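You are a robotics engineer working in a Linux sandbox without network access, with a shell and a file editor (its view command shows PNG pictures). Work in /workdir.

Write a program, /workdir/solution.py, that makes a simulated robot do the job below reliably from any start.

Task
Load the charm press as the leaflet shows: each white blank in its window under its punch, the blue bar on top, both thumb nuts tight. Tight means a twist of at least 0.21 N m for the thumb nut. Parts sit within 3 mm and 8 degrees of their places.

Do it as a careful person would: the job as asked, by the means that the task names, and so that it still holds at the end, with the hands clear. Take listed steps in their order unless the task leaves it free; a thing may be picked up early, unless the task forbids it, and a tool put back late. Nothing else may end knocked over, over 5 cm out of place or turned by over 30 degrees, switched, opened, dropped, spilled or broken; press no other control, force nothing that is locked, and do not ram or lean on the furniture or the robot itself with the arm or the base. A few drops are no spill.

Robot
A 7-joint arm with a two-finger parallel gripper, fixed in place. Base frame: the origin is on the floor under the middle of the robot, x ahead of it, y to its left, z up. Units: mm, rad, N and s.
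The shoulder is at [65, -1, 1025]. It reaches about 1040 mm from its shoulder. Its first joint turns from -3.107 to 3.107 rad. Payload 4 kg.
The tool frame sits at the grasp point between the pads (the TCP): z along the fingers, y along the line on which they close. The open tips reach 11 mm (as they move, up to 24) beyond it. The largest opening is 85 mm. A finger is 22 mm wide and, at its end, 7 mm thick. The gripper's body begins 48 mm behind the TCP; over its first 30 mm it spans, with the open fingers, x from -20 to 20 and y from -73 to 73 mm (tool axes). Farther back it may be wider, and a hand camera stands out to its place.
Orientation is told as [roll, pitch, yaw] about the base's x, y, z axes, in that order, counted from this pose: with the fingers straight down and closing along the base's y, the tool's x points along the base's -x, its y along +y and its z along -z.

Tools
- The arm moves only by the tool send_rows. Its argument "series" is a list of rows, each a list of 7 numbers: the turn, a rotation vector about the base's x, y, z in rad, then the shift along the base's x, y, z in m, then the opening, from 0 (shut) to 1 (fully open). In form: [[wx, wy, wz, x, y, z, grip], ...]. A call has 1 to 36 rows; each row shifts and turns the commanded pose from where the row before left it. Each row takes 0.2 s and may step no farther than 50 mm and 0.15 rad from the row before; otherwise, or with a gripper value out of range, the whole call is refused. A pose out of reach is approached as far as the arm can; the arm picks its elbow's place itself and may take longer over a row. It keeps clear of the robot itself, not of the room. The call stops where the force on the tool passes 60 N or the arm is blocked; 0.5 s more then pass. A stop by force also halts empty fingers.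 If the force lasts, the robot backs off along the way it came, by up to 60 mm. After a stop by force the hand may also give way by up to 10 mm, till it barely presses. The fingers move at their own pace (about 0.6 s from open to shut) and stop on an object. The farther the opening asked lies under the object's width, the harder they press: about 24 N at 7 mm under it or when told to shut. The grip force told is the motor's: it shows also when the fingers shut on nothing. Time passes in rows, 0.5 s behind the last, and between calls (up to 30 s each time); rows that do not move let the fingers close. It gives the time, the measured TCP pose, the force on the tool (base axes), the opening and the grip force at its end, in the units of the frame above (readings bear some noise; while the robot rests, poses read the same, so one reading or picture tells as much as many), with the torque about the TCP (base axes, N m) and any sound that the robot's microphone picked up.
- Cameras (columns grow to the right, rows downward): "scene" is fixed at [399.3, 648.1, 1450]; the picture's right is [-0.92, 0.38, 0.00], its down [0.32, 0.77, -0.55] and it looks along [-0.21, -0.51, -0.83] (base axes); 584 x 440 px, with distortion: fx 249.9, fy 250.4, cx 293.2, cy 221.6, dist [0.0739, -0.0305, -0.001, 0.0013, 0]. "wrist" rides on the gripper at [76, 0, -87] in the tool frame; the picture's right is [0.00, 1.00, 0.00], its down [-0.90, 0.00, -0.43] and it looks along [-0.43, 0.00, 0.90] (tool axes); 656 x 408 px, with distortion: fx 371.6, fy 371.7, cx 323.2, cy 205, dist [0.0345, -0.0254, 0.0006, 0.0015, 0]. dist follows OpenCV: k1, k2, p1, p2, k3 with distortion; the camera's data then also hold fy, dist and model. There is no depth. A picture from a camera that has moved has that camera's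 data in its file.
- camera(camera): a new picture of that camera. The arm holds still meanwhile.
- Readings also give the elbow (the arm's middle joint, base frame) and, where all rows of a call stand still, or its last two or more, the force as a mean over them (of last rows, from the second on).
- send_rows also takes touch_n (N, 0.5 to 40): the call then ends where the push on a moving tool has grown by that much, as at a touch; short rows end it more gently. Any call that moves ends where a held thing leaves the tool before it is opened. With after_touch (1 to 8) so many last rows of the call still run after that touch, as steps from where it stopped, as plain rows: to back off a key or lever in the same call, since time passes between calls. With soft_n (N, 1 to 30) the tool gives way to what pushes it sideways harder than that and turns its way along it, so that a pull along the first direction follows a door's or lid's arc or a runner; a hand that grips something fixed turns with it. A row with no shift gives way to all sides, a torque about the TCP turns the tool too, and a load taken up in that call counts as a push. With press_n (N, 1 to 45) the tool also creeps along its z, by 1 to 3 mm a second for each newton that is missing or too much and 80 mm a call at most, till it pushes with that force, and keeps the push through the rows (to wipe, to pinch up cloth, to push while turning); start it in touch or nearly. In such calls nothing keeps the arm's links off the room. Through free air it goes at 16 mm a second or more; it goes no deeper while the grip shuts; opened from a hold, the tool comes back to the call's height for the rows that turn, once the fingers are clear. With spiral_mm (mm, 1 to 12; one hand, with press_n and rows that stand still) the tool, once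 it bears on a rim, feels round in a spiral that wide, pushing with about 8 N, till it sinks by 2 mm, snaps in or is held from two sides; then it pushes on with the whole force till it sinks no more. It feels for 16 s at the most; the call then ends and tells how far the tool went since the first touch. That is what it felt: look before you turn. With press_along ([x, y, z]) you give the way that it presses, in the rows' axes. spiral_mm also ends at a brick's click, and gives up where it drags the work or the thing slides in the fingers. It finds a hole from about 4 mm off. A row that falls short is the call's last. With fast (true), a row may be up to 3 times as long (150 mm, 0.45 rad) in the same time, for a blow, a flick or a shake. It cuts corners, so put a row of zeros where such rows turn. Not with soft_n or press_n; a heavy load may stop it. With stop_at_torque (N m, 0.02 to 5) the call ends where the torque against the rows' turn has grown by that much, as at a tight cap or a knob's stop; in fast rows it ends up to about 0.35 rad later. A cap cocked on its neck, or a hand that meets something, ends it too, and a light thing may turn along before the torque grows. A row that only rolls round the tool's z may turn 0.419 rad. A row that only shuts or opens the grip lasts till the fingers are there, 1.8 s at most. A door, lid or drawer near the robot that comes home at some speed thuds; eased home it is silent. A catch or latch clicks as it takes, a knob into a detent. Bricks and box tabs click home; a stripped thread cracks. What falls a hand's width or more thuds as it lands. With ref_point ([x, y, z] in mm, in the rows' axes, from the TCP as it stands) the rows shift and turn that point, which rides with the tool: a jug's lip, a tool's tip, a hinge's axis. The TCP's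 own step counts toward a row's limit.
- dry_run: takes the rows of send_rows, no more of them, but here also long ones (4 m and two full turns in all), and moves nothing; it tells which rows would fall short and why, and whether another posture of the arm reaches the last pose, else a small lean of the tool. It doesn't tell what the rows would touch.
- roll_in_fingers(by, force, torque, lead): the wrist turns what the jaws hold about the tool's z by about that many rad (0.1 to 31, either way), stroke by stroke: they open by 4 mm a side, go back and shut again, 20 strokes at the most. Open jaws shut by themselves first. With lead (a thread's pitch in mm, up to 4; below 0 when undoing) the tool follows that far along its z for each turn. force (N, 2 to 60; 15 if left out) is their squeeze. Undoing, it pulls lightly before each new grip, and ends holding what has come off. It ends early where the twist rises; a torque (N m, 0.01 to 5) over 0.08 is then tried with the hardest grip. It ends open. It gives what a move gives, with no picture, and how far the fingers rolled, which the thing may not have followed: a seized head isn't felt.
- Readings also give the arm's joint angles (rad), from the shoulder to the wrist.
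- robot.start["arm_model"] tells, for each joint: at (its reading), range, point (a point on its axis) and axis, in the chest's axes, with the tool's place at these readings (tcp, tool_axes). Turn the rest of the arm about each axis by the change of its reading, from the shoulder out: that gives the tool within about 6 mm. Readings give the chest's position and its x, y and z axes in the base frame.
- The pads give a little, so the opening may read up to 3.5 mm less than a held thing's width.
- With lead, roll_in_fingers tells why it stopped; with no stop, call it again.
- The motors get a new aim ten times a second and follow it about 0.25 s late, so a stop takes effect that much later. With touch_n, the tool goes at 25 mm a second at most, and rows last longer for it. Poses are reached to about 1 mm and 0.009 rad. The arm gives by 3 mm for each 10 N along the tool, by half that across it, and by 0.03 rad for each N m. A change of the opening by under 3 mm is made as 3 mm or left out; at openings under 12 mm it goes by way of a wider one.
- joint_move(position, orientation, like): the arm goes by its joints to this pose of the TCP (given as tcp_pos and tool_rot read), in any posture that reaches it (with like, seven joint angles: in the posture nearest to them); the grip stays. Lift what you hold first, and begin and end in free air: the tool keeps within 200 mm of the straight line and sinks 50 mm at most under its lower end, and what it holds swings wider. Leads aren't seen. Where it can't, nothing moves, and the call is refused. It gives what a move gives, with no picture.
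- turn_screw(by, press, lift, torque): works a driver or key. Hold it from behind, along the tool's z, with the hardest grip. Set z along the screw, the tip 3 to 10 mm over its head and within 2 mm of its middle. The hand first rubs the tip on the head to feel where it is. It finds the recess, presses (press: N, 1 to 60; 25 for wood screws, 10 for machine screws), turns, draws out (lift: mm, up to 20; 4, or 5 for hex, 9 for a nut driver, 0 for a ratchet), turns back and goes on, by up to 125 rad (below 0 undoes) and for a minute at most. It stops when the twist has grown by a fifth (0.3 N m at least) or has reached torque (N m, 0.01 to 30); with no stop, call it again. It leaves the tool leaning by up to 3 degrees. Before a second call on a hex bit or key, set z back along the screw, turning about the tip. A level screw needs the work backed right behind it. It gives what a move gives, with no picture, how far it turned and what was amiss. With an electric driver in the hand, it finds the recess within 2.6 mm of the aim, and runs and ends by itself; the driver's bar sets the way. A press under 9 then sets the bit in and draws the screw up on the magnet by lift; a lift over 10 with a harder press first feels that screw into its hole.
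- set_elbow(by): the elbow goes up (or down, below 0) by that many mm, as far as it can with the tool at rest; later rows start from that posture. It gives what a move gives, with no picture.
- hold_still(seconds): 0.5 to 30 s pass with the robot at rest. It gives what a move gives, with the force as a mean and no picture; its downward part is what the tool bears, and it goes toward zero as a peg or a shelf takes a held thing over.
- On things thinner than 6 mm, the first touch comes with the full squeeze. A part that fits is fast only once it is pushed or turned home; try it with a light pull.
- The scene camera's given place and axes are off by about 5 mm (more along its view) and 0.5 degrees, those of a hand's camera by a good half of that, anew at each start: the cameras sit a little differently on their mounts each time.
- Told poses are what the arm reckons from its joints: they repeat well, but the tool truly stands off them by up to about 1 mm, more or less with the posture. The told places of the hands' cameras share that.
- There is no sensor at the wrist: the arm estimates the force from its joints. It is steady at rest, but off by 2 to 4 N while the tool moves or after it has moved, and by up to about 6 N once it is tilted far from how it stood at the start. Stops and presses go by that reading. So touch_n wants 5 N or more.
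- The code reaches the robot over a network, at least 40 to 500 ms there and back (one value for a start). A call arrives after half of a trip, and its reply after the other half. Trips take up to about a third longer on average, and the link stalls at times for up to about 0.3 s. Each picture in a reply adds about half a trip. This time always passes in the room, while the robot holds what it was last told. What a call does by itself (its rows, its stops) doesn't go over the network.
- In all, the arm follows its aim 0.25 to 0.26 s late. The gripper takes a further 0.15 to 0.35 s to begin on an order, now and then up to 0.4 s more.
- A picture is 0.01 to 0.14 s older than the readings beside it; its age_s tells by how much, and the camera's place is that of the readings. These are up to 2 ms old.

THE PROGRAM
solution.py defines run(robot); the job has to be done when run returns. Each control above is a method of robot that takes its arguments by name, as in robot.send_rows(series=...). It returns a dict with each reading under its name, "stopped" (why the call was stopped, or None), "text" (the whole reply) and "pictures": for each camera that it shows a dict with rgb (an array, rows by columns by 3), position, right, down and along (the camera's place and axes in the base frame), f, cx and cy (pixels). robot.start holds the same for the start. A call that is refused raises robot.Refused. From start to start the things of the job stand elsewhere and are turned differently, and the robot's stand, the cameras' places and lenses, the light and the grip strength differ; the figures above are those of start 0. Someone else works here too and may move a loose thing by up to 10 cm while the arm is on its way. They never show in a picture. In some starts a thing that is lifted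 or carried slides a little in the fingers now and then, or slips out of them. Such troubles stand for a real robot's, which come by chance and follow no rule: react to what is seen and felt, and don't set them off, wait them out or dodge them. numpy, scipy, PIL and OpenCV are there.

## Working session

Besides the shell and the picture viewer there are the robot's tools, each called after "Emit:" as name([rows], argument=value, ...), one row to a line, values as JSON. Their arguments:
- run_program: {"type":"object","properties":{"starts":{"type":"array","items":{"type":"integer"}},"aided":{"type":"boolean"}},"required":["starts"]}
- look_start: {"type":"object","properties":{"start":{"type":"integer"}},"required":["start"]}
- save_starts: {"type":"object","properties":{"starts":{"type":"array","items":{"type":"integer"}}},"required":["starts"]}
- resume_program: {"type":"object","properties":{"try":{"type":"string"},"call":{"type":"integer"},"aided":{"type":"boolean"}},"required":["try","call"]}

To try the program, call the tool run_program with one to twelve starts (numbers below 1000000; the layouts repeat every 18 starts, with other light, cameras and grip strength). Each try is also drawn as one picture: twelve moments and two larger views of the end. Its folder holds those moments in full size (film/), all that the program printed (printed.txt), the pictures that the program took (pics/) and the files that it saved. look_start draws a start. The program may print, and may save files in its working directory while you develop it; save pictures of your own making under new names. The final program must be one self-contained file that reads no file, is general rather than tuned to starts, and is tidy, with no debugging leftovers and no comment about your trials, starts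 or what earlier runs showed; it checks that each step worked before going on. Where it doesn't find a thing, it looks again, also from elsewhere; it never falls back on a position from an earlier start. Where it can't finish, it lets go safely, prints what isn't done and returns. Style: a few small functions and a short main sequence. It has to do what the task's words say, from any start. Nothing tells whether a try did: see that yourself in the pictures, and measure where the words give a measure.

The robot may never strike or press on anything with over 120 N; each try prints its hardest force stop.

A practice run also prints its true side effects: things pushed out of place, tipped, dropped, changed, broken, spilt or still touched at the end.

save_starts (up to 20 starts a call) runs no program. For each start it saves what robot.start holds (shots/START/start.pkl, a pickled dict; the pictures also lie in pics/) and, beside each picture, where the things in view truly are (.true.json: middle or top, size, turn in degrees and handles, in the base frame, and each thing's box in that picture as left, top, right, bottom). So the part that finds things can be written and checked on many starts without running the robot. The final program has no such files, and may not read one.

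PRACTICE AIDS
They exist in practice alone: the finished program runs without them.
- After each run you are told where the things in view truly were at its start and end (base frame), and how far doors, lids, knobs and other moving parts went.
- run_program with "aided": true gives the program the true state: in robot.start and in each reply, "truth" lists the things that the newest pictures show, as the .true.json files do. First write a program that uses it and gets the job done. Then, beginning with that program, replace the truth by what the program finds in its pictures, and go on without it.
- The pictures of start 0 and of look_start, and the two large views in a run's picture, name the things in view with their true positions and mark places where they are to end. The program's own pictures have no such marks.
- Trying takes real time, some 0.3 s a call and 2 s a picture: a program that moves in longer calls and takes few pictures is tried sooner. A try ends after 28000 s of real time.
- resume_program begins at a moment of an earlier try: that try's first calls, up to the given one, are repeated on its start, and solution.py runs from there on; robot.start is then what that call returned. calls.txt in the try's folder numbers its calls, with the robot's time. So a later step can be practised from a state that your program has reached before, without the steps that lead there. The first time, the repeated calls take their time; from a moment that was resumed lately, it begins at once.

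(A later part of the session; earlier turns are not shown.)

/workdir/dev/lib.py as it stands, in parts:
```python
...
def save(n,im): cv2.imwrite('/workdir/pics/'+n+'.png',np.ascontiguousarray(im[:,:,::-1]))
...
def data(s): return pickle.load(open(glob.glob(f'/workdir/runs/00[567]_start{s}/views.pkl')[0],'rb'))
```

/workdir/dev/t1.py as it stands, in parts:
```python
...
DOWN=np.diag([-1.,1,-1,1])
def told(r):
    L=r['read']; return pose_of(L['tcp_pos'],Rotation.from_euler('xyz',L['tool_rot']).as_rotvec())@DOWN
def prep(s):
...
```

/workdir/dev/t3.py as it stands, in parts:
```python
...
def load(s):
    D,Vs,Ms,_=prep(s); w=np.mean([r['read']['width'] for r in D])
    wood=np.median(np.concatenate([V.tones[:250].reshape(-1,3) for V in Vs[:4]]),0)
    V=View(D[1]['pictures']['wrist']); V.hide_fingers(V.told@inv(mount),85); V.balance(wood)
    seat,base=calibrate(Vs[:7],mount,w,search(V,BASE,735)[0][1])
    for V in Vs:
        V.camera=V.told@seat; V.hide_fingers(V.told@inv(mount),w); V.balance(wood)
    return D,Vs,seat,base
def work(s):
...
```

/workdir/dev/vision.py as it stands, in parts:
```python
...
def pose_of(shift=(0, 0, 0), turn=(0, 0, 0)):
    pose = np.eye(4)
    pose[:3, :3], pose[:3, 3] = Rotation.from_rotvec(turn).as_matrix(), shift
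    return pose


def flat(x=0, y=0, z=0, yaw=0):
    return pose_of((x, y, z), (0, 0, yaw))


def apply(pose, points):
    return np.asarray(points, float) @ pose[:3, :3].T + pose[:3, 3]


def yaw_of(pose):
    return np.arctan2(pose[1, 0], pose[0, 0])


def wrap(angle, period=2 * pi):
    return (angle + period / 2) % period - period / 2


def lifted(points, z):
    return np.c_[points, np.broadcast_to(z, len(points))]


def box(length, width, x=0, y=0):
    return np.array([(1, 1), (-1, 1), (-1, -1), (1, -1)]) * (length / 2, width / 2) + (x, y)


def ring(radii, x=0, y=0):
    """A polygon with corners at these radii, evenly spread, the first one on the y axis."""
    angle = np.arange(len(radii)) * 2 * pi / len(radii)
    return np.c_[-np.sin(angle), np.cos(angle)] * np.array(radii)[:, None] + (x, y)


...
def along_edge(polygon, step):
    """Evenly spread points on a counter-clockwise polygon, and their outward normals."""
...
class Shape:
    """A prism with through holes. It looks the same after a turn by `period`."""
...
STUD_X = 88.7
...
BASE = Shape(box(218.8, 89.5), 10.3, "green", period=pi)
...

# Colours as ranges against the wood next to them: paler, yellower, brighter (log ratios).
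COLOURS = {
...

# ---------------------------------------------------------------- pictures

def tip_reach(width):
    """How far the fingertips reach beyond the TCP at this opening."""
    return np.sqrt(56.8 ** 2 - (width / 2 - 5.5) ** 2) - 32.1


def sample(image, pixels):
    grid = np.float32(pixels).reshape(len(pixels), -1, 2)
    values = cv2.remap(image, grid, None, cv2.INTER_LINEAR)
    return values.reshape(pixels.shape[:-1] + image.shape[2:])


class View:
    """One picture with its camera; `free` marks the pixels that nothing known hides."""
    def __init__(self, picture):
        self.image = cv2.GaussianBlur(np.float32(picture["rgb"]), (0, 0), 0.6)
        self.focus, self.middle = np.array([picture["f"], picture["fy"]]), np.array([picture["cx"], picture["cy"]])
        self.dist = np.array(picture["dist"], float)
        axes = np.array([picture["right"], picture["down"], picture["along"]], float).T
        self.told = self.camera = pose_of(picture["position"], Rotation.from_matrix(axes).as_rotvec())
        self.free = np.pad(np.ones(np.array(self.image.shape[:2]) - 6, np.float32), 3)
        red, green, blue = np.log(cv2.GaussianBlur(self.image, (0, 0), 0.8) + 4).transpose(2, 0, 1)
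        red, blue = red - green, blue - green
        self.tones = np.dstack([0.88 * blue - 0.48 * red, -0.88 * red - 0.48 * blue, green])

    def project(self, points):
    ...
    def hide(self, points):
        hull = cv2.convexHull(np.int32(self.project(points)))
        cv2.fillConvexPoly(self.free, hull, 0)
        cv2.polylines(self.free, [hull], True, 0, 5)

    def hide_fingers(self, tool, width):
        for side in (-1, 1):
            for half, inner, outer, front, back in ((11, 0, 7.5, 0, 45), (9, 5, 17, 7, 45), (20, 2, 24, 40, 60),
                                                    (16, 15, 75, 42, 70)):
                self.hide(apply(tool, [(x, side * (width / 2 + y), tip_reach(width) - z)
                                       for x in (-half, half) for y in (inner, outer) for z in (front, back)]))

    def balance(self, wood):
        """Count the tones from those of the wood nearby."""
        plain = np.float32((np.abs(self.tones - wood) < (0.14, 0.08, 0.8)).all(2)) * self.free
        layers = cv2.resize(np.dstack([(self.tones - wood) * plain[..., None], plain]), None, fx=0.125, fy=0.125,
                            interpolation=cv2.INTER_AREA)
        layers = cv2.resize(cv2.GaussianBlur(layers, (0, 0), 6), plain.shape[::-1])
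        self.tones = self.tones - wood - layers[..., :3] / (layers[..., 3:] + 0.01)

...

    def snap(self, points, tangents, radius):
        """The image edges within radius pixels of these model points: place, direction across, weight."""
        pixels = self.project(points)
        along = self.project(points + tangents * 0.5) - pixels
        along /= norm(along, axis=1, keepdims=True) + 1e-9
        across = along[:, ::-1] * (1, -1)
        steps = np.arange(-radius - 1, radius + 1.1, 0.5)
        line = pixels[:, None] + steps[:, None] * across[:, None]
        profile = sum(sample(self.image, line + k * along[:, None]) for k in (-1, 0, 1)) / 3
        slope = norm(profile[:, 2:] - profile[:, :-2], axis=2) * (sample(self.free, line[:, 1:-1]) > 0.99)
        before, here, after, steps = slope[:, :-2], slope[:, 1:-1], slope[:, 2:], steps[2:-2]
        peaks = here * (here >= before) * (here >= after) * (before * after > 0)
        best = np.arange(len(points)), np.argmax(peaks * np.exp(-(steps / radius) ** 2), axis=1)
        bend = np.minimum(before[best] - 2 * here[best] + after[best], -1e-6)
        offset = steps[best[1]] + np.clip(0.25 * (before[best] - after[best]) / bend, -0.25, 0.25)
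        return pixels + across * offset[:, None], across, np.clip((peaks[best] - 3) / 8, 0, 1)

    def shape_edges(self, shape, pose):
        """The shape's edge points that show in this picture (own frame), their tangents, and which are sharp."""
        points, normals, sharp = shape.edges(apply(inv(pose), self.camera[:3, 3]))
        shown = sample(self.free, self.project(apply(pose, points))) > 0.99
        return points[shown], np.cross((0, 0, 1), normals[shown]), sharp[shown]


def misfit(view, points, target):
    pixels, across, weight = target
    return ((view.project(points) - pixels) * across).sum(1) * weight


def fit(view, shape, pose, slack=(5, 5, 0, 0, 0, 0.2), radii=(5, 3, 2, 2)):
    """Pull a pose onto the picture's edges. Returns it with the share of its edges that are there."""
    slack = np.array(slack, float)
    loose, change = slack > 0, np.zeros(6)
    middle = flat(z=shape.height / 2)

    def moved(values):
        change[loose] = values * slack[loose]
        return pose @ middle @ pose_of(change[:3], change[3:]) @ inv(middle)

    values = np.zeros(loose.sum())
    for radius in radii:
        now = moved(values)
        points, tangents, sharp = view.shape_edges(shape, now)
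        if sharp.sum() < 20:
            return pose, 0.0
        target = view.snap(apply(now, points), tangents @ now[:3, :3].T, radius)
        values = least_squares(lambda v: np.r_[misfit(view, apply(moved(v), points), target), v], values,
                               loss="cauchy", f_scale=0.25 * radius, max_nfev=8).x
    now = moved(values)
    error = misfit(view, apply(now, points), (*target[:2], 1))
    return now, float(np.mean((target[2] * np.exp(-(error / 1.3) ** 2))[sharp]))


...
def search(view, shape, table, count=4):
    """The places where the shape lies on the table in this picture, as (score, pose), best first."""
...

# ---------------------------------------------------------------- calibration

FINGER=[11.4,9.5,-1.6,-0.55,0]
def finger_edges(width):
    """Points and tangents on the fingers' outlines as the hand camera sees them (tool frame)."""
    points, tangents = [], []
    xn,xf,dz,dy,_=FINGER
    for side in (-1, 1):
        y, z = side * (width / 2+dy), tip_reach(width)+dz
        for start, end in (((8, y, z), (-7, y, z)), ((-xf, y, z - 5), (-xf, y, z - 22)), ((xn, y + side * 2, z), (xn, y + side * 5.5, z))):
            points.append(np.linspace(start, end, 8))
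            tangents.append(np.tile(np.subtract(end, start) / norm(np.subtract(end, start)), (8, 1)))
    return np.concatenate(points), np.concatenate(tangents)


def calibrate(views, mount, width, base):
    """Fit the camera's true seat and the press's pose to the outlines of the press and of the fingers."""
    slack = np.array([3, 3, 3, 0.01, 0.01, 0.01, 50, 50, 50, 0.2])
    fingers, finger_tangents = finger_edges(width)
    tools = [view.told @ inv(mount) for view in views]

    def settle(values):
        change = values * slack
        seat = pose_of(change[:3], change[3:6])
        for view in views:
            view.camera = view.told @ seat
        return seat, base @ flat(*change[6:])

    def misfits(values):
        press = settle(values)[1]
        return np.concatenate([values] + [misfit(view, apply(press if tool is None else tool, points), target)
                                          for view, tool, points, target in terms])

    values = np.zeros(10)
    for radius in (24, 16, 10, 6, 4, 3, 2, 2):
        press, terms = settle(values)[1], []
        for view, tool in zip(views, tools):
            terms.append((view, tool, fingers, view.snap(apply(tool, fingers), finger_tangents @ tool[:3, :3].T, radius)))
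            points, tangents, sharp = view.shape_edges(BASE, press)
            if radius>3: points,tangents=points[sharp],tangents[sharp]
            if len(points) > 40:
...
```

View /workdir/pics/a.png

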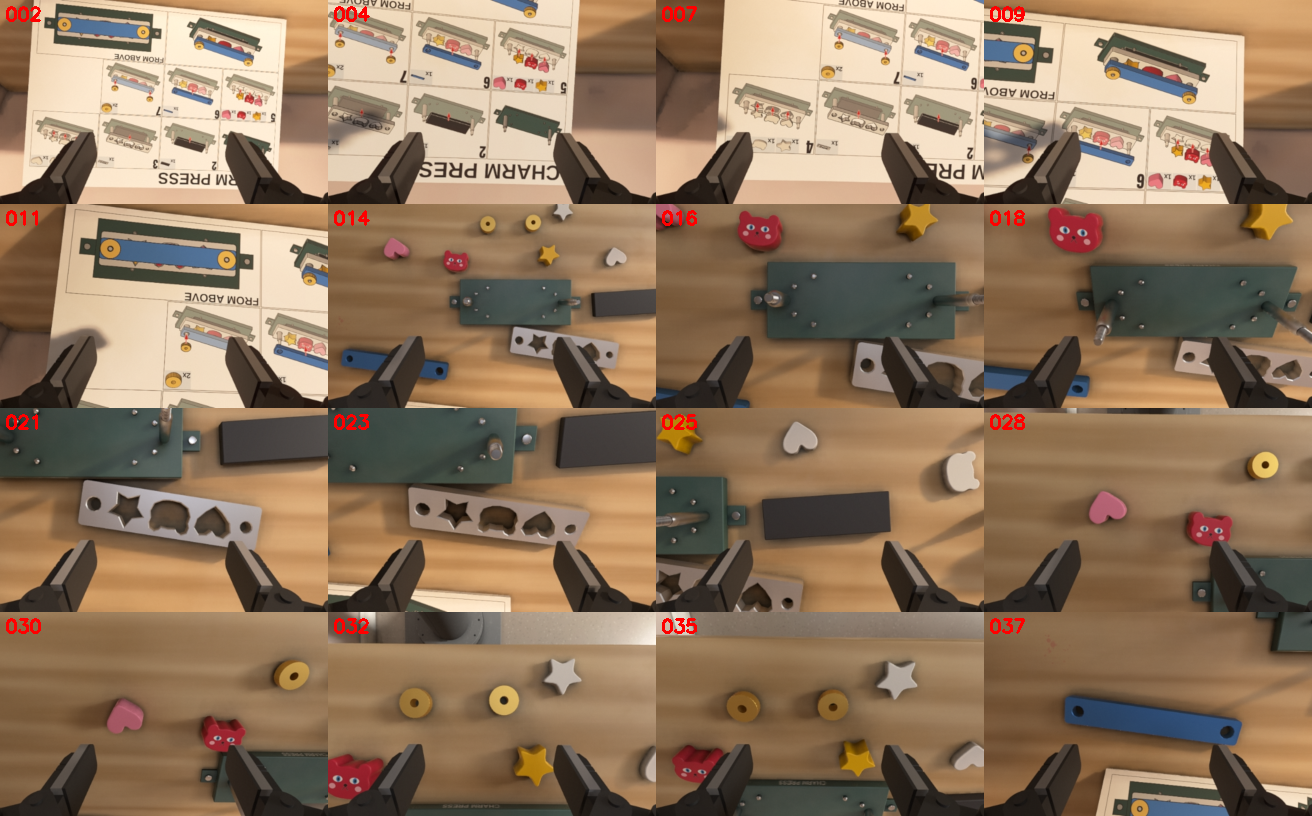

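```bash
cd /workdir/dev; export OMP_NUM_THREADS=1; cat > m1.py <<'E'
from t3 import *
ms=[]
for s in range(18):
    st=pickle.load(open(f'/workdir/shots/{s}/start.pkl','rb'))
    T=pose_of(st['tcp_pos'],Rotation.from_euler('xyz',st['tool_rot']).as_rotvec())@DOWN
    M=inv(T)@View(st['pictures']['wrist']).told; ms.append(np.r_[M[:3,3],Rotation.from_matrix(M[:3,:3]).as_rotvec()*1e3])
print(np.mean(ms,0),np.std(ms,0)); print(st['arm_model'])
rows=[]
for s in (15,3,8):
    D,Vs,seat,base=load(s)
    if np.sin(yaw_of(base))>0: base=base@flat(yaw=pi)
    row=[]
    for i in range(7):
      for sx in (1,-1):
        V=Vs[i]; c=apply(base,[sx*STUD_X,0,10.3]); e=V.camera[:3,3]-c; 
        if norm(e[:2])<90: continue
        u=np.cross([0,0,1],e); u/=norm(u)
        X,Z=np.meshgrid(np.arange(-15,15,.25),np.arange(90,-10,-.25))
        px=V.project(c+X[...,None]*u+Z[...,None]*[0,0,1])
        if sample(V.free,px).mean()<.9: continue
        im=np.uint8(np.clip(sample(np.float32(D[i]['pictures']['wrist']['rgb']),px)*1.4,0,255)).copy()
        for z in range(0,90,10): cv2.line(im,(0,(90-z)*4),(12,(90-z)*4),(0,255,255))
        for x in (-7,0,7): cv2.line(im,(60+4*x,0),(60+4*x,10),(0,255,255))
        cv2.putText(im,'%d %d %.0f'%(i,sx,np.degrees(np.arctan2(e[2]-60,norm(e[:2])))),(2,395),0,.45,(255,255,0),1)
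        row.append(im)
    rows.append(row)
n=max(map(len,rows)); save('a',np.vstack([np.hstack(r+[r[0]*0]*(n-len(r))) for r in rows]))
# window offsets
for name,sh,w,x in (('heart',HEART,WINDOWS[0],-50.7),('bear',BEAR,WINDOWS[1],0),('star',STAR,WINDOWS[2],50.7)):
    p,_=along_edge(sh,.5); o=[]
    for dy in np.arange(-2,2,.1):
        g=np.array([cv2.pointPolygonTest(np.float32(w),(float(a+x),float(b+dy)),True) for a,b in p]); o.append((g.var(),dy,g.mean(),g.min()))
    print(name,np.round(min(o),2))
E
python3 m1.py
```

```text
[  76.245    0.003  -85.816 -348.615 -348.958 1542.313] [0.498 0.621 0.201 1.137 1.206 1.027]
{'at': [0.74438, 0.23928, -0.00017, 1.37933, -0.00087, 1.52332, 2.39616], 'range': [[-3.05433, 3.05433], [-2.19911, 2.19911], [-3.05433, 3.05433], [0.03491, 2.53073], [-3.05433, 3.05433], [-2.04204, 2.04204], [-3.05433, 3.05433]], 'point': [[60.0, 0.0, -128.4], [63.6, -4.0, 0.0], [104.6, 25.1, 204.4], [137.0, 63.6, 408.8], [285.8, 209.4, 398.8], [363.5, 281.2, 393.7], [363.2, 281.4, 226.3]], 'axis': [[0.0, 0.0, 1.0], [-0.6775, 0.7355, 0.0], [-0.1743, -0.1606, -0.9715], [-0.6776, 0.7354, 0.0], [-0.7346, -0.6768, 0.0479], [-0.6776, 0.7355, 0.0008], [0.0009, -0.0003, 1.0]], 'slides': [False, False, False, False, False, False, False], 'tcp': [363.1, 281.4, 84.2], 'tool_axes': [[-1.0, 0.001, 0.0009], [0.001, 1.0, 0.0003], [-0.0009, 0.0003, -1.0]]}
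heart [ 0.08 -0.7   0.25 -0.24]
bear [ 0.07  1.1   0.39 -0.08]
star [0.05 0.   0.48 0.05]
```

View /workdir/pics/a.png

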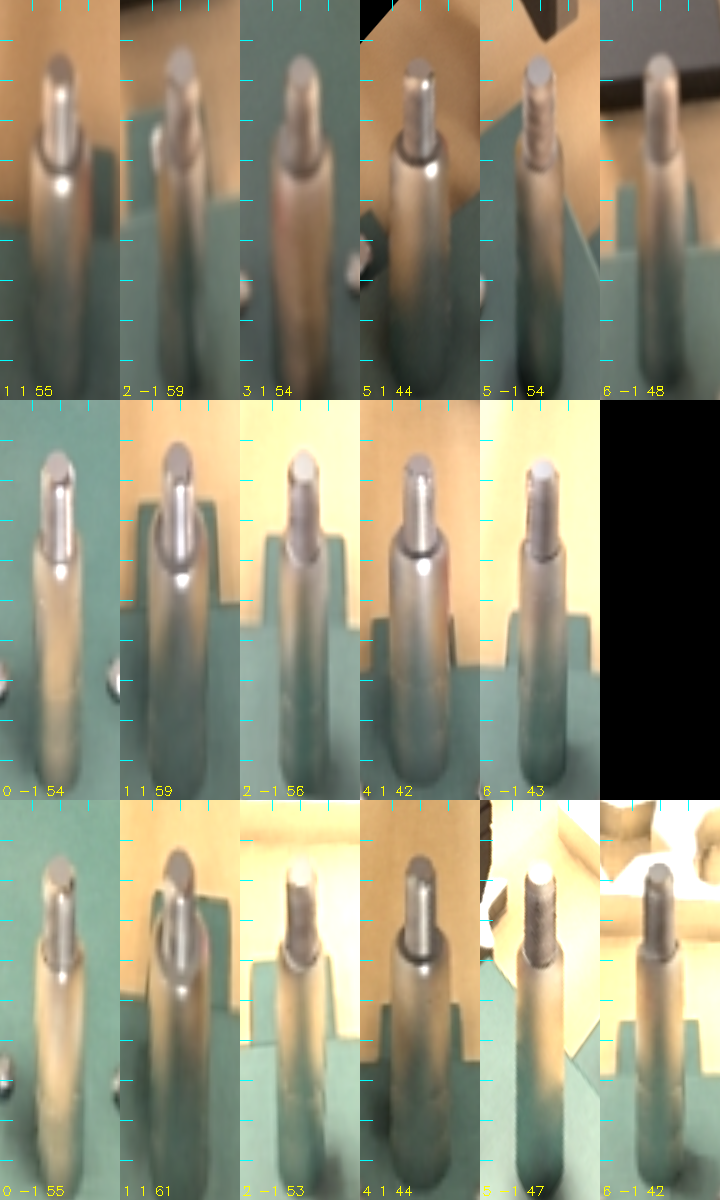

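```bash
cd /workdir/dev; cp ../solution.py collect.py
python3 - <<'E'
s=open('vision.py').read()
i=s.index('# ---------------------------------------------------------------- calibration')
head=s[:i]
open('p1_vision.py','w').write(head+'''# ---------------------------------------------------------------- calibration

def finger_edges(width):
    """Points and tangents on the fingers' outlines as the hand camera sees them (tool frame)."""
    points, tangents = [], []
    for side in (-1, 1):
        y, z = side * (width / 2 - 0.55), tip_reach(width) - 1.6
        for start, end in (((8, y, z), (-7, y, z)), ((-9.5, y, z - 5), (-9.5, y, z - 22)),
                           ((11.4, y + side * 2, z), (11.4, y + side * 5.5, z))):
            points.append(np.linspace(start, end, 8))
            tangents.append(np.tile(np.subtract(end, start) / norm(np.subtract(end, start)), (8, 1)))
    return np.concatenate(points), np.concatenate(tangents)


def calibrate(views, width, base):
    """Fit the camera's true seat and the press's pose to the outlines of the press and of the fingers."""
    slack = np.array([3, 3, 3, 0.01, 0.01, 0.01, 50, 50, 50, 0.2])
    fingers, finger_tangents = finger_edges(width)

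    def settle(values):
        change = values * slack
        seat = pose_of(change[:3], change[3:6])
        for view in views:
            view.camera = view.tool @ MOUNT @ seat
        return seat, base @ flat(*change[6:])

    def misfits(values):
        press = settle(values)[1]
        return np.concatenate([values] + [misfit(view, apply(press if on_press else view.tool, points), target)
                                          for view, on_press, points, target in terms])

    values = np.zeros(10)
    for radius in (24, 16, 10, 6, 4, 3, 2, 2):
        press, terms = settle(values)[1], []
        for view in views:
            terms.append((view, False, fingers, view.snap(view.tool, fingers, finger_tangents, radius)))
            points, tangents, sharp = view.shape_edges(BASE, press)
            used = sharp | (radius <= 3)
            if used.sum() > 40:
                terms.append((view, True, points[used], view.snap(press, points[used], tangents[used], min(radius, 10))))
        values = least_squares(misfits, values, loss="cauchy", f_scale=0.25 * radius, max_nfev=10).x
    return settle(values)


def post_evidence(view, press):
    """How well the picture shows the outlines of the two posts, given this pose of the press."""
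    total = 0.0
    for post, pose in POSTS.values():
        eye = apply(inv(press @ pose), view.camera[:3, 3])
        if norm(eye[:2]) > 60:
            side = np.cross((0, 0, 1), eye) * post.radius / norm(eye[:2])
            points = np.array([way * side + (0, 0, z) for way in (-1, 1) for z in range(10, 50, 2)])
            pixels, across, weight = view.snap(press @ pose, points, np.array([0, 0, 1]), 3)
            error = misfit(view, apply(press @ pose, points), (pixels, across, 1)).reshape(2, -1)
            total += (weight.reshape(2, -1).min(0) * np.exp(-np.diff(error, axis=0)[0] ** 2 / 4 * 0 - (error.sum(0) / 1.5) ** 2)).sum()
    return total


''')
E
python3 - <<'E'
import re
p='/workdir/dev/p1_vision.py'; s=open(p).read()
def rep(a,b):
    global s
    assert s.count(a)==1,(a,s.count(a)); s=s.replace(a,b)
rep('''        self.told = self.camera = pose_of(picture["position"], Rotation.from_matrix(axes).as_rotvec())
''','''        self.camera = pose_of(picture["position"], Rotation.from_matrix(axes).as_rotvec())
        self.tool = self.camera @ inv(MOUNT)
''')
rep('''    def hide_fingers(self, tool, width):''','''    def hide_shape(self, shape, pose):
        self.hide(apply(pose, np.r_[lifted(shape.outline, 0), lifted(shape.outline, shape.height)]))

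    def hide_fingers(self, width):''')
rep('''                self.hide(apply(tool, [(x, side * (width / 2 + y), tip_reach(width) - z)
                                       for x''','''                self.hide(apply(self.tool, [(x, side * (width / 2 + y), tip_reach(width) - z)
                                            for x''')
rep('''    def snap(self, points, tangents, radius):
        """The image edges within radius pixels of these model points: place, direction across, weight."""
        pixels = self.project(points)
        along = self.project(points + tangents * 0.5) - pixels''','''    def snap(self, pose, points, tangents, radius):
        """The image edges within radius pixels of these model points: place, direction across, weight."""
        pixels = self.project(apply(pose, points))
        along = self.project(apply(pose, points + tangents * 0.5)) - pixels''')
rep("view.snap(apply(now, points), tangents @ now[:3, :3].T, radius)","view.snap(now, points, tangents, radius)")
rep("-np.diff(error, axis=0)[0] ** 2 / 4 * 0 - (error.sum(0) / 1.5) ** 2","-(np.diff(error, axis=0)[0] / 1.5) ** 2")
rep('''# ---------------------------------------------------------------- pictures
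''','''# ---------------------------------------------------------------- pictures

MOUNT = pose_of((76.27, 0, -85.83), (-0.3490, -0.3490, 1.5427))  # the hand camera in the tool frame

''')
rep('''# Colours as ranges''','''POSTS = {"thick post": (Shape(ring([7.3] * 24), 72), flat(STUD_X, 0, BASE.height)),
         "thin post": (Shape(ring([5.8] * 24), 72), flat(-STUD_X, 0, BASE.height))}
LUGS = {"lugs": (Shape(box(260, 26), 7), flat())}

# Colours as ranges''')
open(p,'w').write(s)
E
cat > t4.py <<'E'
exec(open('/workdir/dev/p1_vision.py').read())
from lib import data,save
np.set_printoptions(precision=2,suppress=True,linewidth=170)
def load(s):
    D=data(s); Vs=[View(r['pictures']['wrist']) for r in D]; w=np.mean([r['read']['width'] for r in D])
    wood=np.median(np.concatenate([V.tones[:250].reshape(-1,3) for V in Vs[:4]]),0)
    V=View(D[1]['pictures']['wrist']); V.hide_fingers(85); V.balance(wood)
    seat,base=calibrate(Vs[:7],w,search(V,BASE,735)[0][1])
    for V in Vs:
        V.camera=V.tool@MOUNT@seat; V.hide_fingers(w); V.balance(wood)
    if np.sin(yaw_of(base))>0: base=base@flat(yaw=pi)
    return D,Vs,seat,base
if __name__=='__main__':
  for s in range(18):
    D,Vs,seat,base=load(s)
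    print(s,[round(sum(post_evidence(V,base@flat(yaw=y)) for V in Vs[:7])) for y in (0,pi)],base[:3,3],np.degrees(yaw_of(base)).round(2))
E
export OMP_NUM_THREADS=1; python3 t4.py
```

```text
0 [96, 23] [611.69 200.88 735.3 ] -89.98
1 [117, 15] [664.14  51.05 736.02] -89.87
2 [93, 20] [563.15 199.73 734.13] -89.99
3 [100, 16] [611.63 150.9  733.6 ] -89.97
4 [121, 24] [663.03  99.71 735.14] -89.98
5 [88, 17] [662.48  99.11 734.16] -89.97
6 [87, 12] [512.94 251.34 734.72] -89.93
7 [100, 19] [564.02 200.74 735.27] -89.95
8 [120, 22] [513.14 101.29 735.46] -90.0
9 [112, 24] [662.22 150.55 735.62] -90.03
10 [104, 19] [512.66 149.66 735.02] -89.98
11 [124, 25] [613.03  99.22 734.85] -89.98
12 [102, 18] [613.47  98.93 734.92] -89.99
13 [95, 13] [613.79 248.21 734.9 ] -89.99
14 [88, 7] [662.38 149.06 734.82] -89.93
15 [87, 16] [513.68 151.9  734.33] -89.88
16 [102, 13] [562.89 149.85 734.18] -90.1
17 [123, 17] [563.03 150.86 735.29] -90.1
```

```bash
cd /workdir/dev; cat > p2_arm.py <<'E'
# ---------------------------------------------------------------- the arm

DOWN = np.diag([-1.0, 1, -1, 1])  # the tool's axes when it points straight down
SHOULDER, WRIST, STRETCH = np.array([60, 0, 1025]), 309.5, 724
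OPEN = 85


class Trouble(Exception):
    """A step did not work."""


def raised(pose, by):
    return flat(z=by) @ pose


def heading(tool):
    return np.arctan2(tool[1, 3] - SHOULDER[1], tool[0, 3] - SHOULDER[0])


def lean_and_yaw(tool):
    axis = np.cross(tool[:3, 2], (0, 0, 1))
    lean = axis * np.arcsin(norm(axis)) / (norm(axis) + 1e-9)
    return lean, yaw_of(pose_of(turn=-lean) @ tool @ DOWN)


def wrist_turn(tool):
    """How far the last joint stands from the middle of its range."""
    return wrap(lean_and_yaw(tool)[1] - heading(tool) + pi)


def in_reach(tool):
    return norm(apply(tool, (0, 0, -WRIST)) - SHOULDER) < STRETCH


def leaned(tool):
    """The pose, leaned about the TCP as far as the arm needs to reach it."""
    axis = np.array([np.sin(heading(tool)), -np.cos(heading(tool)), 0])
    for angle in np.arange(0, 0.7, 0.02):
        pose = flat(*tool[:3, 3]) @ pose_of(turn=angle * axis) @ flat(*-tool[:3, 3]) @ tool
        if in_reach(pose):
            break
    return pose


class Arm:
    """The arm and its gripper; keeps track of the tool's pose."""

    def __init__(self, robot):
        self.robot, self.opening, self.yaw = robot, OPEN, -pi
        self.note(robot.start)

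    def track(self, tool):
        self.tool, self.yaw = tool, self.yaw + wrap(lean_and_yaw(tool)[1] - self.yaw)

    def note(self, reading):
        self.reading, self.width = reading, reading["width"]
        self.track(pose_of(reading["tcp_pos"], Rotation.from_euler("xyz", reading["tool_rot"]).as_rotvec()) @ DOWN)

    def unwind(self, tool):
        """Go by the joints to this place, with the wrist in the middle of its range."""
        turn = float(heading(tool))
        self.note(self.robot.joint_move(position=tool[:3, 3].tolist(), orientation=[0, 0, pi],
                                        like=[turn, 0.4, 0, 1.5, 0, 1.2, -turn]))
        self.yaw = wrap(self.yaw + pi) - pi

    def send(self, rows, **options):
        """Send rows of turn and shift; tell whether they ran to their end."""
        for first in range(0, len(rows), 36):
            series = [[*map(float, row), self.opening / OPEN] for row in rows[first:first + 36]]
            self.note(self.robot.send_rows(series=series, **options))
            if self.reading["stopped"]:
                return False
        return True

    def move(self, goal, step=None, **options):
        """Go straight to the pose, evenly in rows of `step` mm or else with a soft start and end."""
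        start, (lean, _), (goal_lean, _) = self.tool[:3, 3], lean_and_yaw(self.tool), lean_and_yaw(goal)
        yaw = heading(goal) - pi + wrist_turn(goal)
        if abs(wrap(yaw - self.yaw)) < 0.3:
            yaw = self.yaw + wrap(yaw - self.yaw)
        shift, turn = goal[:3, 3] - start, abs(yaw - self.yaw) + norm(goal_lean - lean)
        shares = np.linspace(0, 1, int(max(norm(shift) / (step or 30), turn / 0.09)) + 2)
        shares = shares if step else np.r_[shares * shares * (3 - 2 * shares), 1]
        turns = (Rotation.from_rotvec(lean + np.outer(shares, goal_lean - lean))
                 * Rotation.from_rotvec(np.outer(self.yaw + shares * (yaw - self.yaw), (0, 0, 1))))
        rows = np.c_[(turns[1:] * turns[:-1].inv()).as_rotvec(), np.outer(np.diff(shares), shift / 1000)]
        expected, ran = self.yaw + turn * 0 + (yaw - self.yaw), self.send(rows, **options)
        if ran and norm(self.tool[:3, 3] - goal[:3, 3]) < 5:
            self.yaw = yaw
            self.track(goal)
            return True
        self.yaw = heading(self.tool) - pi + wrist_turn(self.tool)
        return False

    def rise(self, height):
        """Go straight up to this height, if below it."""
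        if self.tool[2, 3] < height - 1:
            self.move(leaned(raised(self.tool, height - self.tool[2, 3])))

    def grip(self, opening):
        self.opening, tool = min(opening, OPEN), self.tool
        self.send(np.zeros((1, 6)))
        self.track(tool)


E
cat > e1.py <<'E'
import pickle,sys
np.set_printoptions(precision=2,suppress=True,linewidth=170)
class Log:
    def __init__(s,r): s.r=r; s.start=r.start; s.Refused=r.Refused; s.f=open('log.txt','w'); s.n=0; s.truth={}
    def __getattr__(s,k):
        def call(**kw):
            r=getattr(s.r,k)(**kw); s.n+=1
            a={q:v for q,v in kw.items() if q!='series'}
            if 'series' in kw: S=np.array(kw['series']); a.update(n=len(S),d=(S[:,3:6].sum(0)*1e3).round(1).tolist(),g=round(S[-1,6]*85,1))
            if k=='camera': print(s.n,'camera',file=s.f)
            else:
                extra=[l for l in r['text'].split('\n') if l.split(':')[0] not in ('time_s','tcp_pos','tool_rot','ft_force','moment','width','finger_force','joint angles','elbow','chest position','chest axes')]
                print(s.n,k,a,'t',r['time_s'],np.array(r['tcp_pos']),'F',np.array(r['ft_force']),'M',np.array(r['moment']),'w',r['width'],r['finger_force'],'STOP' if r['stopped'] else '',r['stopped'] or '',' | '.join(extra),file=s.f)
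            s.f.flush(); s.last=r
            for t in r.get('truth') or []: s.truth[t['name']]=t
            return r
        return call
    def say(s,*a): print('   #',*a,file=s.f); s.f.flush()
E
cat > x1.py <<'E'
def run(robot):
    robot=Log(robot); arm=Arm(robot); say=robot.say
    for t in robot.start['truth']: robot.truth[t['name']]=t
    T=dict(robot.truth); P=lambda n: flat(*T[n]['centre'][:2],735,np.radians(T[n]['yaw']))
    arm.unwind(flat(450,150,1050))
    def over(x,y,z,yaw=pi): return leaned(flat(x,y,z,yaw)@DOWN)
    arm.grip(0)
    for x,y,z in [(513,150,745.3),(400,-100,735),(400,420,735),(680,-230,735)][:int(3)]:
        arm.move(over(x,y,880)); arm.move(over(x,y,z+36))
        arm.move(over(x,y,z+15),1.0,touch_n=6); say('touch',arm.tool[2,3]-z)
        robot.hold_still(seconds=.5)
        r=robot.camera(camera='wrist'); say(View(r['pictures']['wrist']).tool[:3,3])
        arm.move(raised(arm.tool,3),1.0); robot.hold_still(seconds=.5)
        arm.move(over(x,y,880))
    for n,d in [('anvil pad',(-30,0)),('die plate',(30,0)),('heart punch',(0,-25)),('star blank',(-20,0)),('clamp bar',(0,-30))]:
        x,y=T[n]['centre'][:2]; z=T[n]['foot_top_z'][1]
        if n=='die plate': x,y=apply(P(n),[27,0,0])[:2]
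        arm.move(over(x,y,880)); arm.move(over(x,y,z+36))
        arm.move(over(x,y,z+15),1.5,touch_n=6)
        arm.move(flat(*d)@arm.tool,4,press_n=10,press_along=[0,0,-1])
        arm.rise(880); robot.camera(camera='wrist'); say(n,d,T[n]['centre'],T[n]['yaw'],robot.truth[n]['centre'],robot.truth[n]['yaw'])
E
cat p1_vision.py p2_arm.py e1.py x1.py > ../solution.py; python3 -c "
import json
for t in json.load(open('/workdir/shots/15/pics/000_scene.true.json'))['things']: print(t['name'],t['centre'],t['yaw'])"
```

```text
anvil pad [512.0, 379.0, 741.0] -86.0
die plate [602.0, 246.0, 742.0] -99.0
heart blank [421.0, 346.0, 739.0] -76.0
heart punch [408.0, -85.0, 746.0] -76.0
bear blank [461.0, 536.0, 739.0] 11.0
bear punch [434.0, 33.0, 746.0] 82.0
star blank [334.0, 243.0, 739.0] -89.0
star punch [421.0, 214.0, 746.0] -11.0
clamp bar [638.0, -88.0, 741.0] 82.0
thumb nut [358.0, 183.0, 742.0] 11.0
thumb nut [361.0, 95.0, 742.0] -156.0
leaflet [823.0, 50.0, 868.0] -96.0
```

```bash
cd /workdir/dev; sed -i "s/(400,-100,735),(400,420,735)/(400,-220,735),(370,440,735)/; s/('star blank',(-20,0))/('star blank',(0,25))/" x1.py; cat p1_vision.py p2_arm.py e1.py x1.py > ../solution.py
```

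```text
(no output)
```

Emit:
run_program(starts=[15], aided=true)

```text
start 15: the program ran to its end; ended at 109 s after 56 calls; force stops 0; side effects: none; picture: runs/008_start15/film.png
truly, at the start (base frame, mm): anvil pad middle [512.0, 379.0, 741.0], turned -86.0 degrees; die plate middle [602.0, 246.0, 742.0], turned -99.0 degrees; heart blank middle [421.0, 346.0, 739.0], turned -76.0 degrees; heart punch middle [408.0, -85.0, 746.0], turned -76.0 degrees; bear blank middle [461.0, 536.0, 739.0], turned 11.0 degrees; bear punch middle [434.0, 33.0, 746.0], turned 82.0 degrees; star blank middle [334.0, 243.0, 739.0], turned -89.0 degrees; star punch middle [421.0, 214.0, 746.0], turned -11.0 degrees; clamp bar middle [638.0, -88.0, 741.0], turned 82.0 degrees; thumb nut middle [358.0, 183.0, 742.0], turned 11.0 degrees; thumb nut middle [361.0, 95.0, 742.0], turned -156.0 degrees; leaflet middle [823.0, 50.0, 868.0], turned -96.0 degrees
truly, at the end (base frame, mm): anvil pad middle [485.0, 380.0, 741.0], turned -86.0 degrees; die plate middle [621.0, 244.0, 742.0], turned -86.0 degrees; heart blank middle [421.0, 346.0, 739.0], turned -76.0 degrees; heart punch middle [372.0, -131.0, 746.0], turned -71.0 degrees; bear blank middle [461.0, 536.0, 739.0], turned 11.0 degrees; bear punch middle [434.0, 33.0, 746.0], turned 82.0 degrees; star blank middle [334.0, 267.0, 739.0], turned -89.0 degrees; star punch middle [421.0, 214.0, 746.0], turned -11.0 degrees; clamp bar middle [640.0, -119.0, 741.0], turned 81.0 degrees; thumb nut middle [358.0, 183.0, 742.0], turned 11.0 degrees; thumb nut middle [361.0, 95.0, 742.0], turned -156.0 degrees; leaflet middle [823.0, 50.0, 868.0], turned -96.0 degrees
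```

```bash
cd /workdir; cut -c1-420 runs/008_start15/log.txt
```

```text
1 joint_move {'position': [450.0, 150.0, 1050.0], 'orientation': [0, 0, 3.141592653589793], 'like': [0.3671738338182192, 0.4, 0, 1.5, 0, 1.2, -0.3671738338182192]} t 8.9 [ 449.7  150.2 1049.9] F [ 0.  -0.7  0.4] M [ 0.11  0.03 -0.16] w 85.1 0.1   
2 send_rows {'n': 1, 'd': [0.0, 0.0, 0.0], 'g': np.float64(0.0)} t 10.5 [ 449.6  150.2 1049.9] F [ 0.  -0.8  0.4] M [ 0.14  0.01 -0.15] w 0.0 23.3   mean force: [0.0, -0.76, 0.37] | joints allow a turn about the tool's z of: [2.793, -4.363]
3 send_rows {'n': 8, 'd': [63.3, -0.2, -169.9], 'g': np.float64(0.0)} t 12.7 [512.6 150.1 879.9] F [ 0.5 -0.3 -0.4] M [ 0.1  -0.03 -0.01] w 0.0 23.3   joints allow a turn about the tool's z of: [3.665, -4.363]
4 send_rows {'n': 5, 'd': [0.0, 0.0, -98.7], 'g': np.float64(0.0)} t 14.3 [513.5 150.4 781.4] F [ 0.6 -0.2  1.4] M [0.05 0.03 0.11] w 0.0 23.0   joints allow a turn about the tool's z of: [3.665, -4.363]
5 send_rows {'touch_n': 6, 'n': 22, 'd': [0.0, 0.0, -21.0], 'g': np.float64(0.0)} t 17.9 [513.2 150.2 771. ] F [0.2 0.2 1.7] M [-0.06 -0.05  0.06] w 0.0 23.2 STOP stopped in row 15: the force on the tool changed by as much as was asked; the commanded pose now lies on the row's line, as far along as the tool got joints allow a turn about the tool's z of: [3.665, -4.363] | stopped in row 15: the force on the tool chang
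   # touch 25.700000000000045
6 hold_still {'seconds': 0.5} t 19.0 [513.5 150.3 771. ] F [0.4 0.3 1.2] M [-0.07 -0.04  0.05] w 0.0 22.9   mean force: [0.33, 0.27, 1.27]
7 camera
   # [513.89 151.2  771.12]
8 send_rows {'n': 4, 'd': [0.0, 0.0, 3.0], 'g': np.float64(0.0)} t 20.5 [513.3 150.3 773.7] F [0.3 0.8 0.8] M [-0.14  0.01  0.  ] w 0.0 23.3   joints allow a turn about the tool's z of: [3.665, -4.363]
9 hold_still {'seconds': 0.5} t 21.6 [513.2 150.3 773.5] F [0.4 0.8 0.7] M [-0.15  0.02  0.  ] w 0.0 23.4   mean force: [0.34, 0.79, 0.73]
10 send_rows {'n': 5, 'd': [-0.2, -0.2, 106.0], 'g': np.float64(0.0)} t 23.2 [513.6 150.2 880.2] F [-0.1 -0.3  0.5] M [ 0.03 -0.02 -0.14] w 0.0 23.8   joints allow a turn about the tool's z of: [3.665, -4.363]
11 send_rows {'n': 14, 'd': [-113.0, -370.0, 0.0], 'g': np.float64(0.0)} t 26.5 [ 400.1 -219.7  880. ] F [-0.7 -0.7  0.7] M [ 0.1   0.02 -0.02] w 0.0 22.9   joints allow a turn about the tool's z of: [4.712, -3.665]
12 send_rows {'n': 5, 'd': [0.0, 0.0, -109.0], 'g': np.float64(0.0)} t 28.1 [ 399.8 -219.7  770.9] F [-0.5 -0.4  1.1] M [ 0.01 -0.13  0.1 ] w 0.0 23.2   joints allow a turn about the tool's z of: [4.712, -3.491]
13 send_rows {'touch_n': 6, 'n': 22, 'd': [0.0, 0.0, -21.0], 'g': np.float64(0.0)} t 31.8 [ 400.1 -220.   758.9] F [ 0.5 -0.3  1.8] M [0.13 0.07 0.07] w 0.0 22.8 STOP stopped in row 16: the force on the tool changed by as much as was asked; the commanded pose now lies on the row's line, as far along as the tool got joints allow a turn about the tool's z of: [4.712, -3.491] | stopped in row 16: the force on the tool c
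   # touch 23.899999999999977
14 hold_still {'seconds': 0.5} t 32.9 [ 400.1 -219.9  758.9] F [ 0.5 -0.2  1.5] M [0.12 0.08 0.07] w 0.0 23.4   mean force: [0.58, -0.26, 1.49]
15 camera
   # [ 400.44 -219.1   758.87]
16 send_rows {'n': 4, 'd': [0.0, 0.0, 3.0], 'g': np.float64(0.0)} t 34.4 [ 400.2 -220.   762.5] F [0.6 0.1 0.1] M [0.14 0.03 0.  ] w 0.0 23.3   joints allow a turn about the tool's z of: [4.712, -3.491]
17 hold_still {'seconds': 0.5} t 35.4 [ 400.1 -219.9  762.2] F [0.5 0.2 0.1] M [ 0.12  0.02 -0.01] w 0.0 23.1   mean force: [0.53, 0.19, 0.1]
18 send_rows {'n': 5, 'd': [-0.1, 0.0, 118.1], 'g': np.float64(0.0)} t 37.0 [ 400.5 -220.1  880.5] F [ 0.3 -0.7  0.3] M [ 0.13  0.1  -0.2 ] w 0.0 23.3   joints allow a turn about the tool's z of: [4.712, -3.665]
19 send_rows {'n': 24, 'd': [-30.0, 660.0, 0.0], 'g': np.float64(0.0)} t 42.4 [370.1 440.4 879.5] F [-0.1 -0.4  0.8] M [-0.04 -0.26 -0.1 ] w 0.0 23.5   joints allow a turn about the tool's z of: [2.793, -4.712]
20 send_rows {'n': 5, 'd': [0.0, 0.0, -109.0], 'g': np.float64(0.0)} t 44.0 [369.8 440.5 770.6] F [ 0.  -0.2  0.3] M [ 0.16 -0.01  0.04] w 0.0 23.5   joints allow a turn about the tool's z of: [2.793, -4.887]
21 send_rows {'touch_n': 6, 'n': 22, 'd': [0.0, 0.0, -21.0], 'g': np.float64(0.0)} t 47.9 [370.1 439.9 759.1] F [ 0.2 -1.2  0.5] M [0.14 0.1  0.05] w 0.0 23.7 STOP stopped in row 17: the force on the tool changed by as much as was asked; the commanded pose now lies on the row's line, as far along as the tool got joints allow a turn about the tool's z of: [2.793, -4.887] | stopped in row 17: the force on the tool chan
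   # touch 24.100000000000023
22 hold_still {'seconds': 0.5} t 49.0 [370.2 440.1 759.1] F [ 0.4 -1.   0.1] M [0.14 0.1  0.05] w 0.0 23.2   mean force: [0.36, -1.04, 0.12]
23 camera
   # [370.56 440.87 759.15]
24 send_rows {'n': 4, 'd': [0.0, 0.0, 3.0], 'g': np.float64(0.0)} t 50.5 [370.3 440.1 762.5] F [ 0.5 -0.9  0. ] M [ 0.19  0.17 -0.14] w 0.0 23.1   joints allow a turn about the tool's z of: [2.793, -4.887]
25 hold_still {'seconds': 0.5} t 51.5 [370.3 440.  762.2] F [ 0.6 -1.   0. ] M [ 0.2   0.18 -0.13] w 0.0 22.8   mean force: [0.58, -0.96, -0.06]
26 send_rows {'n': 5, 'd': [-0.1, 0.1, 117.9], 'g': np.float64(0.0)} t 53.1 [369.9 440.3 880.1] F [ 0.6 -0.1 -0.9] M [ 0.04  0.08 -0.07] w 0.0 23.6   joints allow a turn about the tool's z of: [2.793, -4.712]
27 send_rows {'n': 7, 'd': [142.0, -61.0, 0.0], 'g': np.float64(0.0)} t 55.1 [512.3 379.  879.6] F [-0.4 -0.7  0. ] M [ 0.05 -0.13  0.08] w 0.0 23.4   joints allow a turn about the tool's z of: [2.793, -4.363]
28 send_rows {'n': 5, 'd': [0.0, 0.0, -97.0], 'g': np.float64(0.0)} t 56.7 [511.6 379.3 783.2] F [-0.5 -0.8  0.7] M [ 0.19 -0.12  0.01] w 0.0 23.4   joints allow a turn about the tool's z of: [2.967, -4.363]
29 send_rows {'touch_n': 6, 'n': 15, 'd': [0.0, 0.0, -21.0], 'g': np.float64(0.0)} t 59.7 [511.9 379.2 770.8] F [-0.2 -0.2  1.9] M [ 0.09 -0.09  0.08] w 0.0 23.2 STOP stopped in row 12: the force on the tool changed by as much as was asked; the commanded pose now lies on the row's line, as far along as the tool got joints allow a turn about the tool's z of: [2.967, -4.363] | stopped in row 12: the force on the tool c
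30 send_rows {'press_n': 10, 'press_along': [0, 0, -1], 'n': 8, 'd': [-30.0, 0.0, 0.0], 'g': np.float64(0.0)} t 61.9 [485.  380.8 771. ] F [ 1.7 -1.6  9.3] M [ 0.32  0.04 -0.02] w 0.0 20.9   joints allow a turn about the tool's z of: [2.967, -4.538]
31 send_rows {'n': 5, 'd': [0.0, 0.0, 109.2], 'g': np.float64(0.0)} t 63.5 [481.4 379.1 873.2] F [-0.4 -0.9 -0.3] M [ 0.2  -0.05 -0.06] w 0.0 23.4   joints allow a turn about the tool's z of: [2.967, -4.363]
32 camera
   # anvil pad (-30, 0) [512.0, 379.0, 741.0] -86.0 [485.0, 380.0, 741.0] -86.0
33 send_rows {'n': 8, 'd': [116.4, -159.8, 6.8], 'g': np.float64(0.0)} t 65.8 [597.9 218.7 879.6] F [0.4 0.6 0. ] M [-0.09  0.19 -0.03] w 0.0 23.2   joints allow a turn about the tool's z of: [3.142, -4.014]
34 send_rows {'n': 5, 'd': [0.0, 0.0, -95.0], 'g': np.float64(0.0)} t 67.3 [597.9 219.6 784.7] F [ 0.5 -0.8 -0.4] M [0.11 0.   0.18] w 0.0 23.3   joints allow a turn about the tool's z of: [3.316, -4.014]
35 send_rows {'touch_n': 6, 'n': 15, 'd': [0.0, 0.0, -21.0], 'g': np.float64(0.0)} t 70.3 [598.3 219.7 773. ] F [-0.3 -1.6  1.3] M [0.25 0.09 0.06] w 0.0 21.4 STOP stopped in row 12: the force on the tool changed by as much as was asked; the commanded pose now lies on the row's line, as far along as the tool got joints allow a turn about the tool's z of: [3.316, -4.014] | stopped in row 12: the force on the tool chan
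36 send_rows {'press_n': 10, 'press_along': [0, 0, -1], 'n': 8, 'd': [30.0, 0.0, 0.0], 'g': np.float64(0.0)} t 72.5 [627.1 221.3 772.8] F [-3.9 -1.5  9.1] M [ 0.1   0.01 -0.07] w 0.0 21.2   joints allow a turn about the tool's z of: [3.142, -4.014]
37 send_rows {'n': 5, 'd': [0.0, 0.0, 107.0], 'g': np.float64(0.0)} t 74.1 [628.  219.4 874.1] F [ 0.  -0.5 -0.5] M [ 0.15 -0.03 -0.24] w 0.0 23.0   joints allow a turn about the tool's z of: [3.142, -3.84]
38 camera
   # die plate (30, 0) [602.0, 246.0, 742.0] -99.0 [621.0, 244.0, 742.0] -86.0
39 send_rows {'n': 14, 'd': [-220.0, -304.4, 5.9], 'g': np.float64(0.0)} t 77.6 [408.8 -85.4 879.5] F [-1.1 -0.6 -0.5] M [ 0.25  0.01 -0.02] w 0.0 23.5   joints allow a turn about the tool's z of: [4.538, -4.189]
40 send_rows {'n': 4, 'd': [0.0, 0.0, -87.0], 'g': np.float64(0.0)} t 79.0 [408.1 -85.  792. ] F [ 0.  -1.5  0.7] M [ 0.16 -0.03  0.02] w 0.0 23.1   joints allow a turn about the tool's z of: [4.538, -4.014]
41 send_rows {'touch_n': 6, 'n': 15, 'd': [0.0, 0.0, -21.0], 'g': np.float64(0.0)} t 82.5 [408.7 -85.2 770.8] F [-0.2  0.3  0.7] M [ 0.03 -0.03  0.06] w 0.0 22.8   joints allow a turn about the tool's z of: [4.538, -4.014]
42 send_rows {'press_n': 10, 'press_along': [0, 0, -1], 'n': 7, 'd': [0.0, -25.0, 0.0], 'g': np.float64(0.0)} t 84.5 [ 409.1 -107.5  758.8] F [-1.   4.6 11. ] M [ 0.17  0.15 -0.28] w 0.0 23.3   joints allow a turn about the tool's z of: [4.538, -3.84]
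43 send_rows {'n': 6, 'd': [0.0, 0.0, 121.2], 'g': np.float64(0.0)} t 86.3 [ 408.8 -110.4  876.4] F [ 0.  -0.6  0.8] M [ 0.06  0.12 -0.25] w 0.0 23.8   joints allow a turn about the tool's z of: [4.538, -4.014]
44 camera
   # heart punch (0, -25) [408.0, -85.0, 746.0] -76.0 [372.0, -131.0, 746.0] -71.0
45 send_rows {'n': 13, 'd': [-75.1, 350.5, 0.0], 'g': np.float64(0.0)} t 89.6 [333.7 240.7 876.2] F [ 1.  -1.2  0.1] M [ 0.27  0.01 -0.14] w 0.0 22.9   joints allow a turn about the tool's z of: [3.665, -5.061]
46 send_rows {'n': 5, 'd': [0.0, 0.0, -100.0], 'g': np.float64(0.0)} t 91.2 [332.8 239.9 776.2] F [ 0.4 -0.3  0.9] M [ 0.03 -0.02 -0.02] w 0.0 23.2   joints allow a turn about the tool's z of: [3.491, -5.061]
47 send_rows {'touch_n': 6, 'n': 12, 'd': [1.2, 3.1, -17.2], 'g': np.float64(0.0)} t 93.6 [334.4 242.8 768. ] F [0.2 0.5 0.6] M [ 0.02 -0.05 -0.06] w 0.0 22.9 STOP stopped in row 9: the force on the tool changed by as much as was asked; the commanded pose now lies on the row's line, as far along as the tool got joints allow a turn about the tool's z of: [3.491, -5.061] | stopped in row 9: the force on the tool change
48 send_rows {'press_n': 10, 'press_along': [0, 0, -1], 'n': 7, 'd': [0.0, 25.0, 0.0], 'g': np.float64(0.0)} t 95.7 [334.8 266.4 767.8] F [ 0.  -2.9 10.9] M [-0.2  -0.07 -0.01] w 0.0 20.5   joints allow a turn about the tool's z of: [3.491, -5.061]
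49 send_rows {'n': 5, 'd': [0.0, 0.0, 112.0], 'g': np.float64(0.0)} t 97.2 [333.6 267.6 875.3] F [-0.4  0.4  0.5] M [-0.03  0.04 -0.05] w 0.0 23.5   joints allow a turn about the tool's z of: [3.491, -5.061]
50 camera
   # star blank (0, 25) [334.0, 243.0, 739.0] -89.0 [334.0, 267.0, 739.0] -89.0
51 send_rows {'n': 17, 'd': [303.6, -355.8, 0.0], 'g': np.float64(0.0)} t 101.3 [637.1 -88.8 875.3] F [-0.8 -1.   0.4] M [ 0.02 -0.02 -0.11] w 0.0 23.5   joints allow a turn about the tool's z of: [3.665, -3.491]
52 send_rows {'n': 5, 'd': [0.0, 0.0, -97.0], 'g': np.float64(0.0)} t 102.9 [637.4 -88.1 778.2] F [-0.5 -1.2  0.1] M [ 0.34 -0.14 -0.04] w 0.0 23.0   joints allow a turn about the tool's z of: [3.84, -3.491]
53 send_rows {'touch_n': 6, 'n': 15, 'd': [0.0, 0.0, -21.0], 'g': np.float64(0.0)} t 105.3 [637.8 -88.2 770.8] F [-0.8 -1.8  0.5] M [ 0.28 -0.07  0.13] w 0.0 23.3 STOP stopped in row 9: the force on the tool changed by as much as was asked; the commanded pose now lies on the row's line, as far along as the tool got joints allow a turn about the tool's z of: [3.84, -3.491] | stopped in row 9: the force on the tool cha
54 send_rows {'press_n': 10, 'press_along': [0, 0, -1], 'n': 8, 'd': [0.0, -30.0, 0.0], 'g': np.float64(0.0)} t 107.5 [ 639.9 -118.9  770.7] F [-0.2 -1.4  9.9] M [ 0.21  0.23 -0.03] w 0.0 20.7   joints allow a turn about the tool's z of: [3.84, -3.491]
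55 send_rows {'n': 5, 'd': [0.0, 0.0, 109.2], 'g': np.float64(0.0)} t 109.1 [ 637.1 -119.   872.8] F [ 0.1 -0.9 -0.6] M [ 0.12  0.02 -0.12] w 0.0 23.3   joints allow a turn about the tool's z of: [3.84, -3.316]
56 camera
   # clamp bar (0, -30) [638.0, -88.0, 741.0] 82.0 [640.0, -119.0, 741.0] 81.0
```

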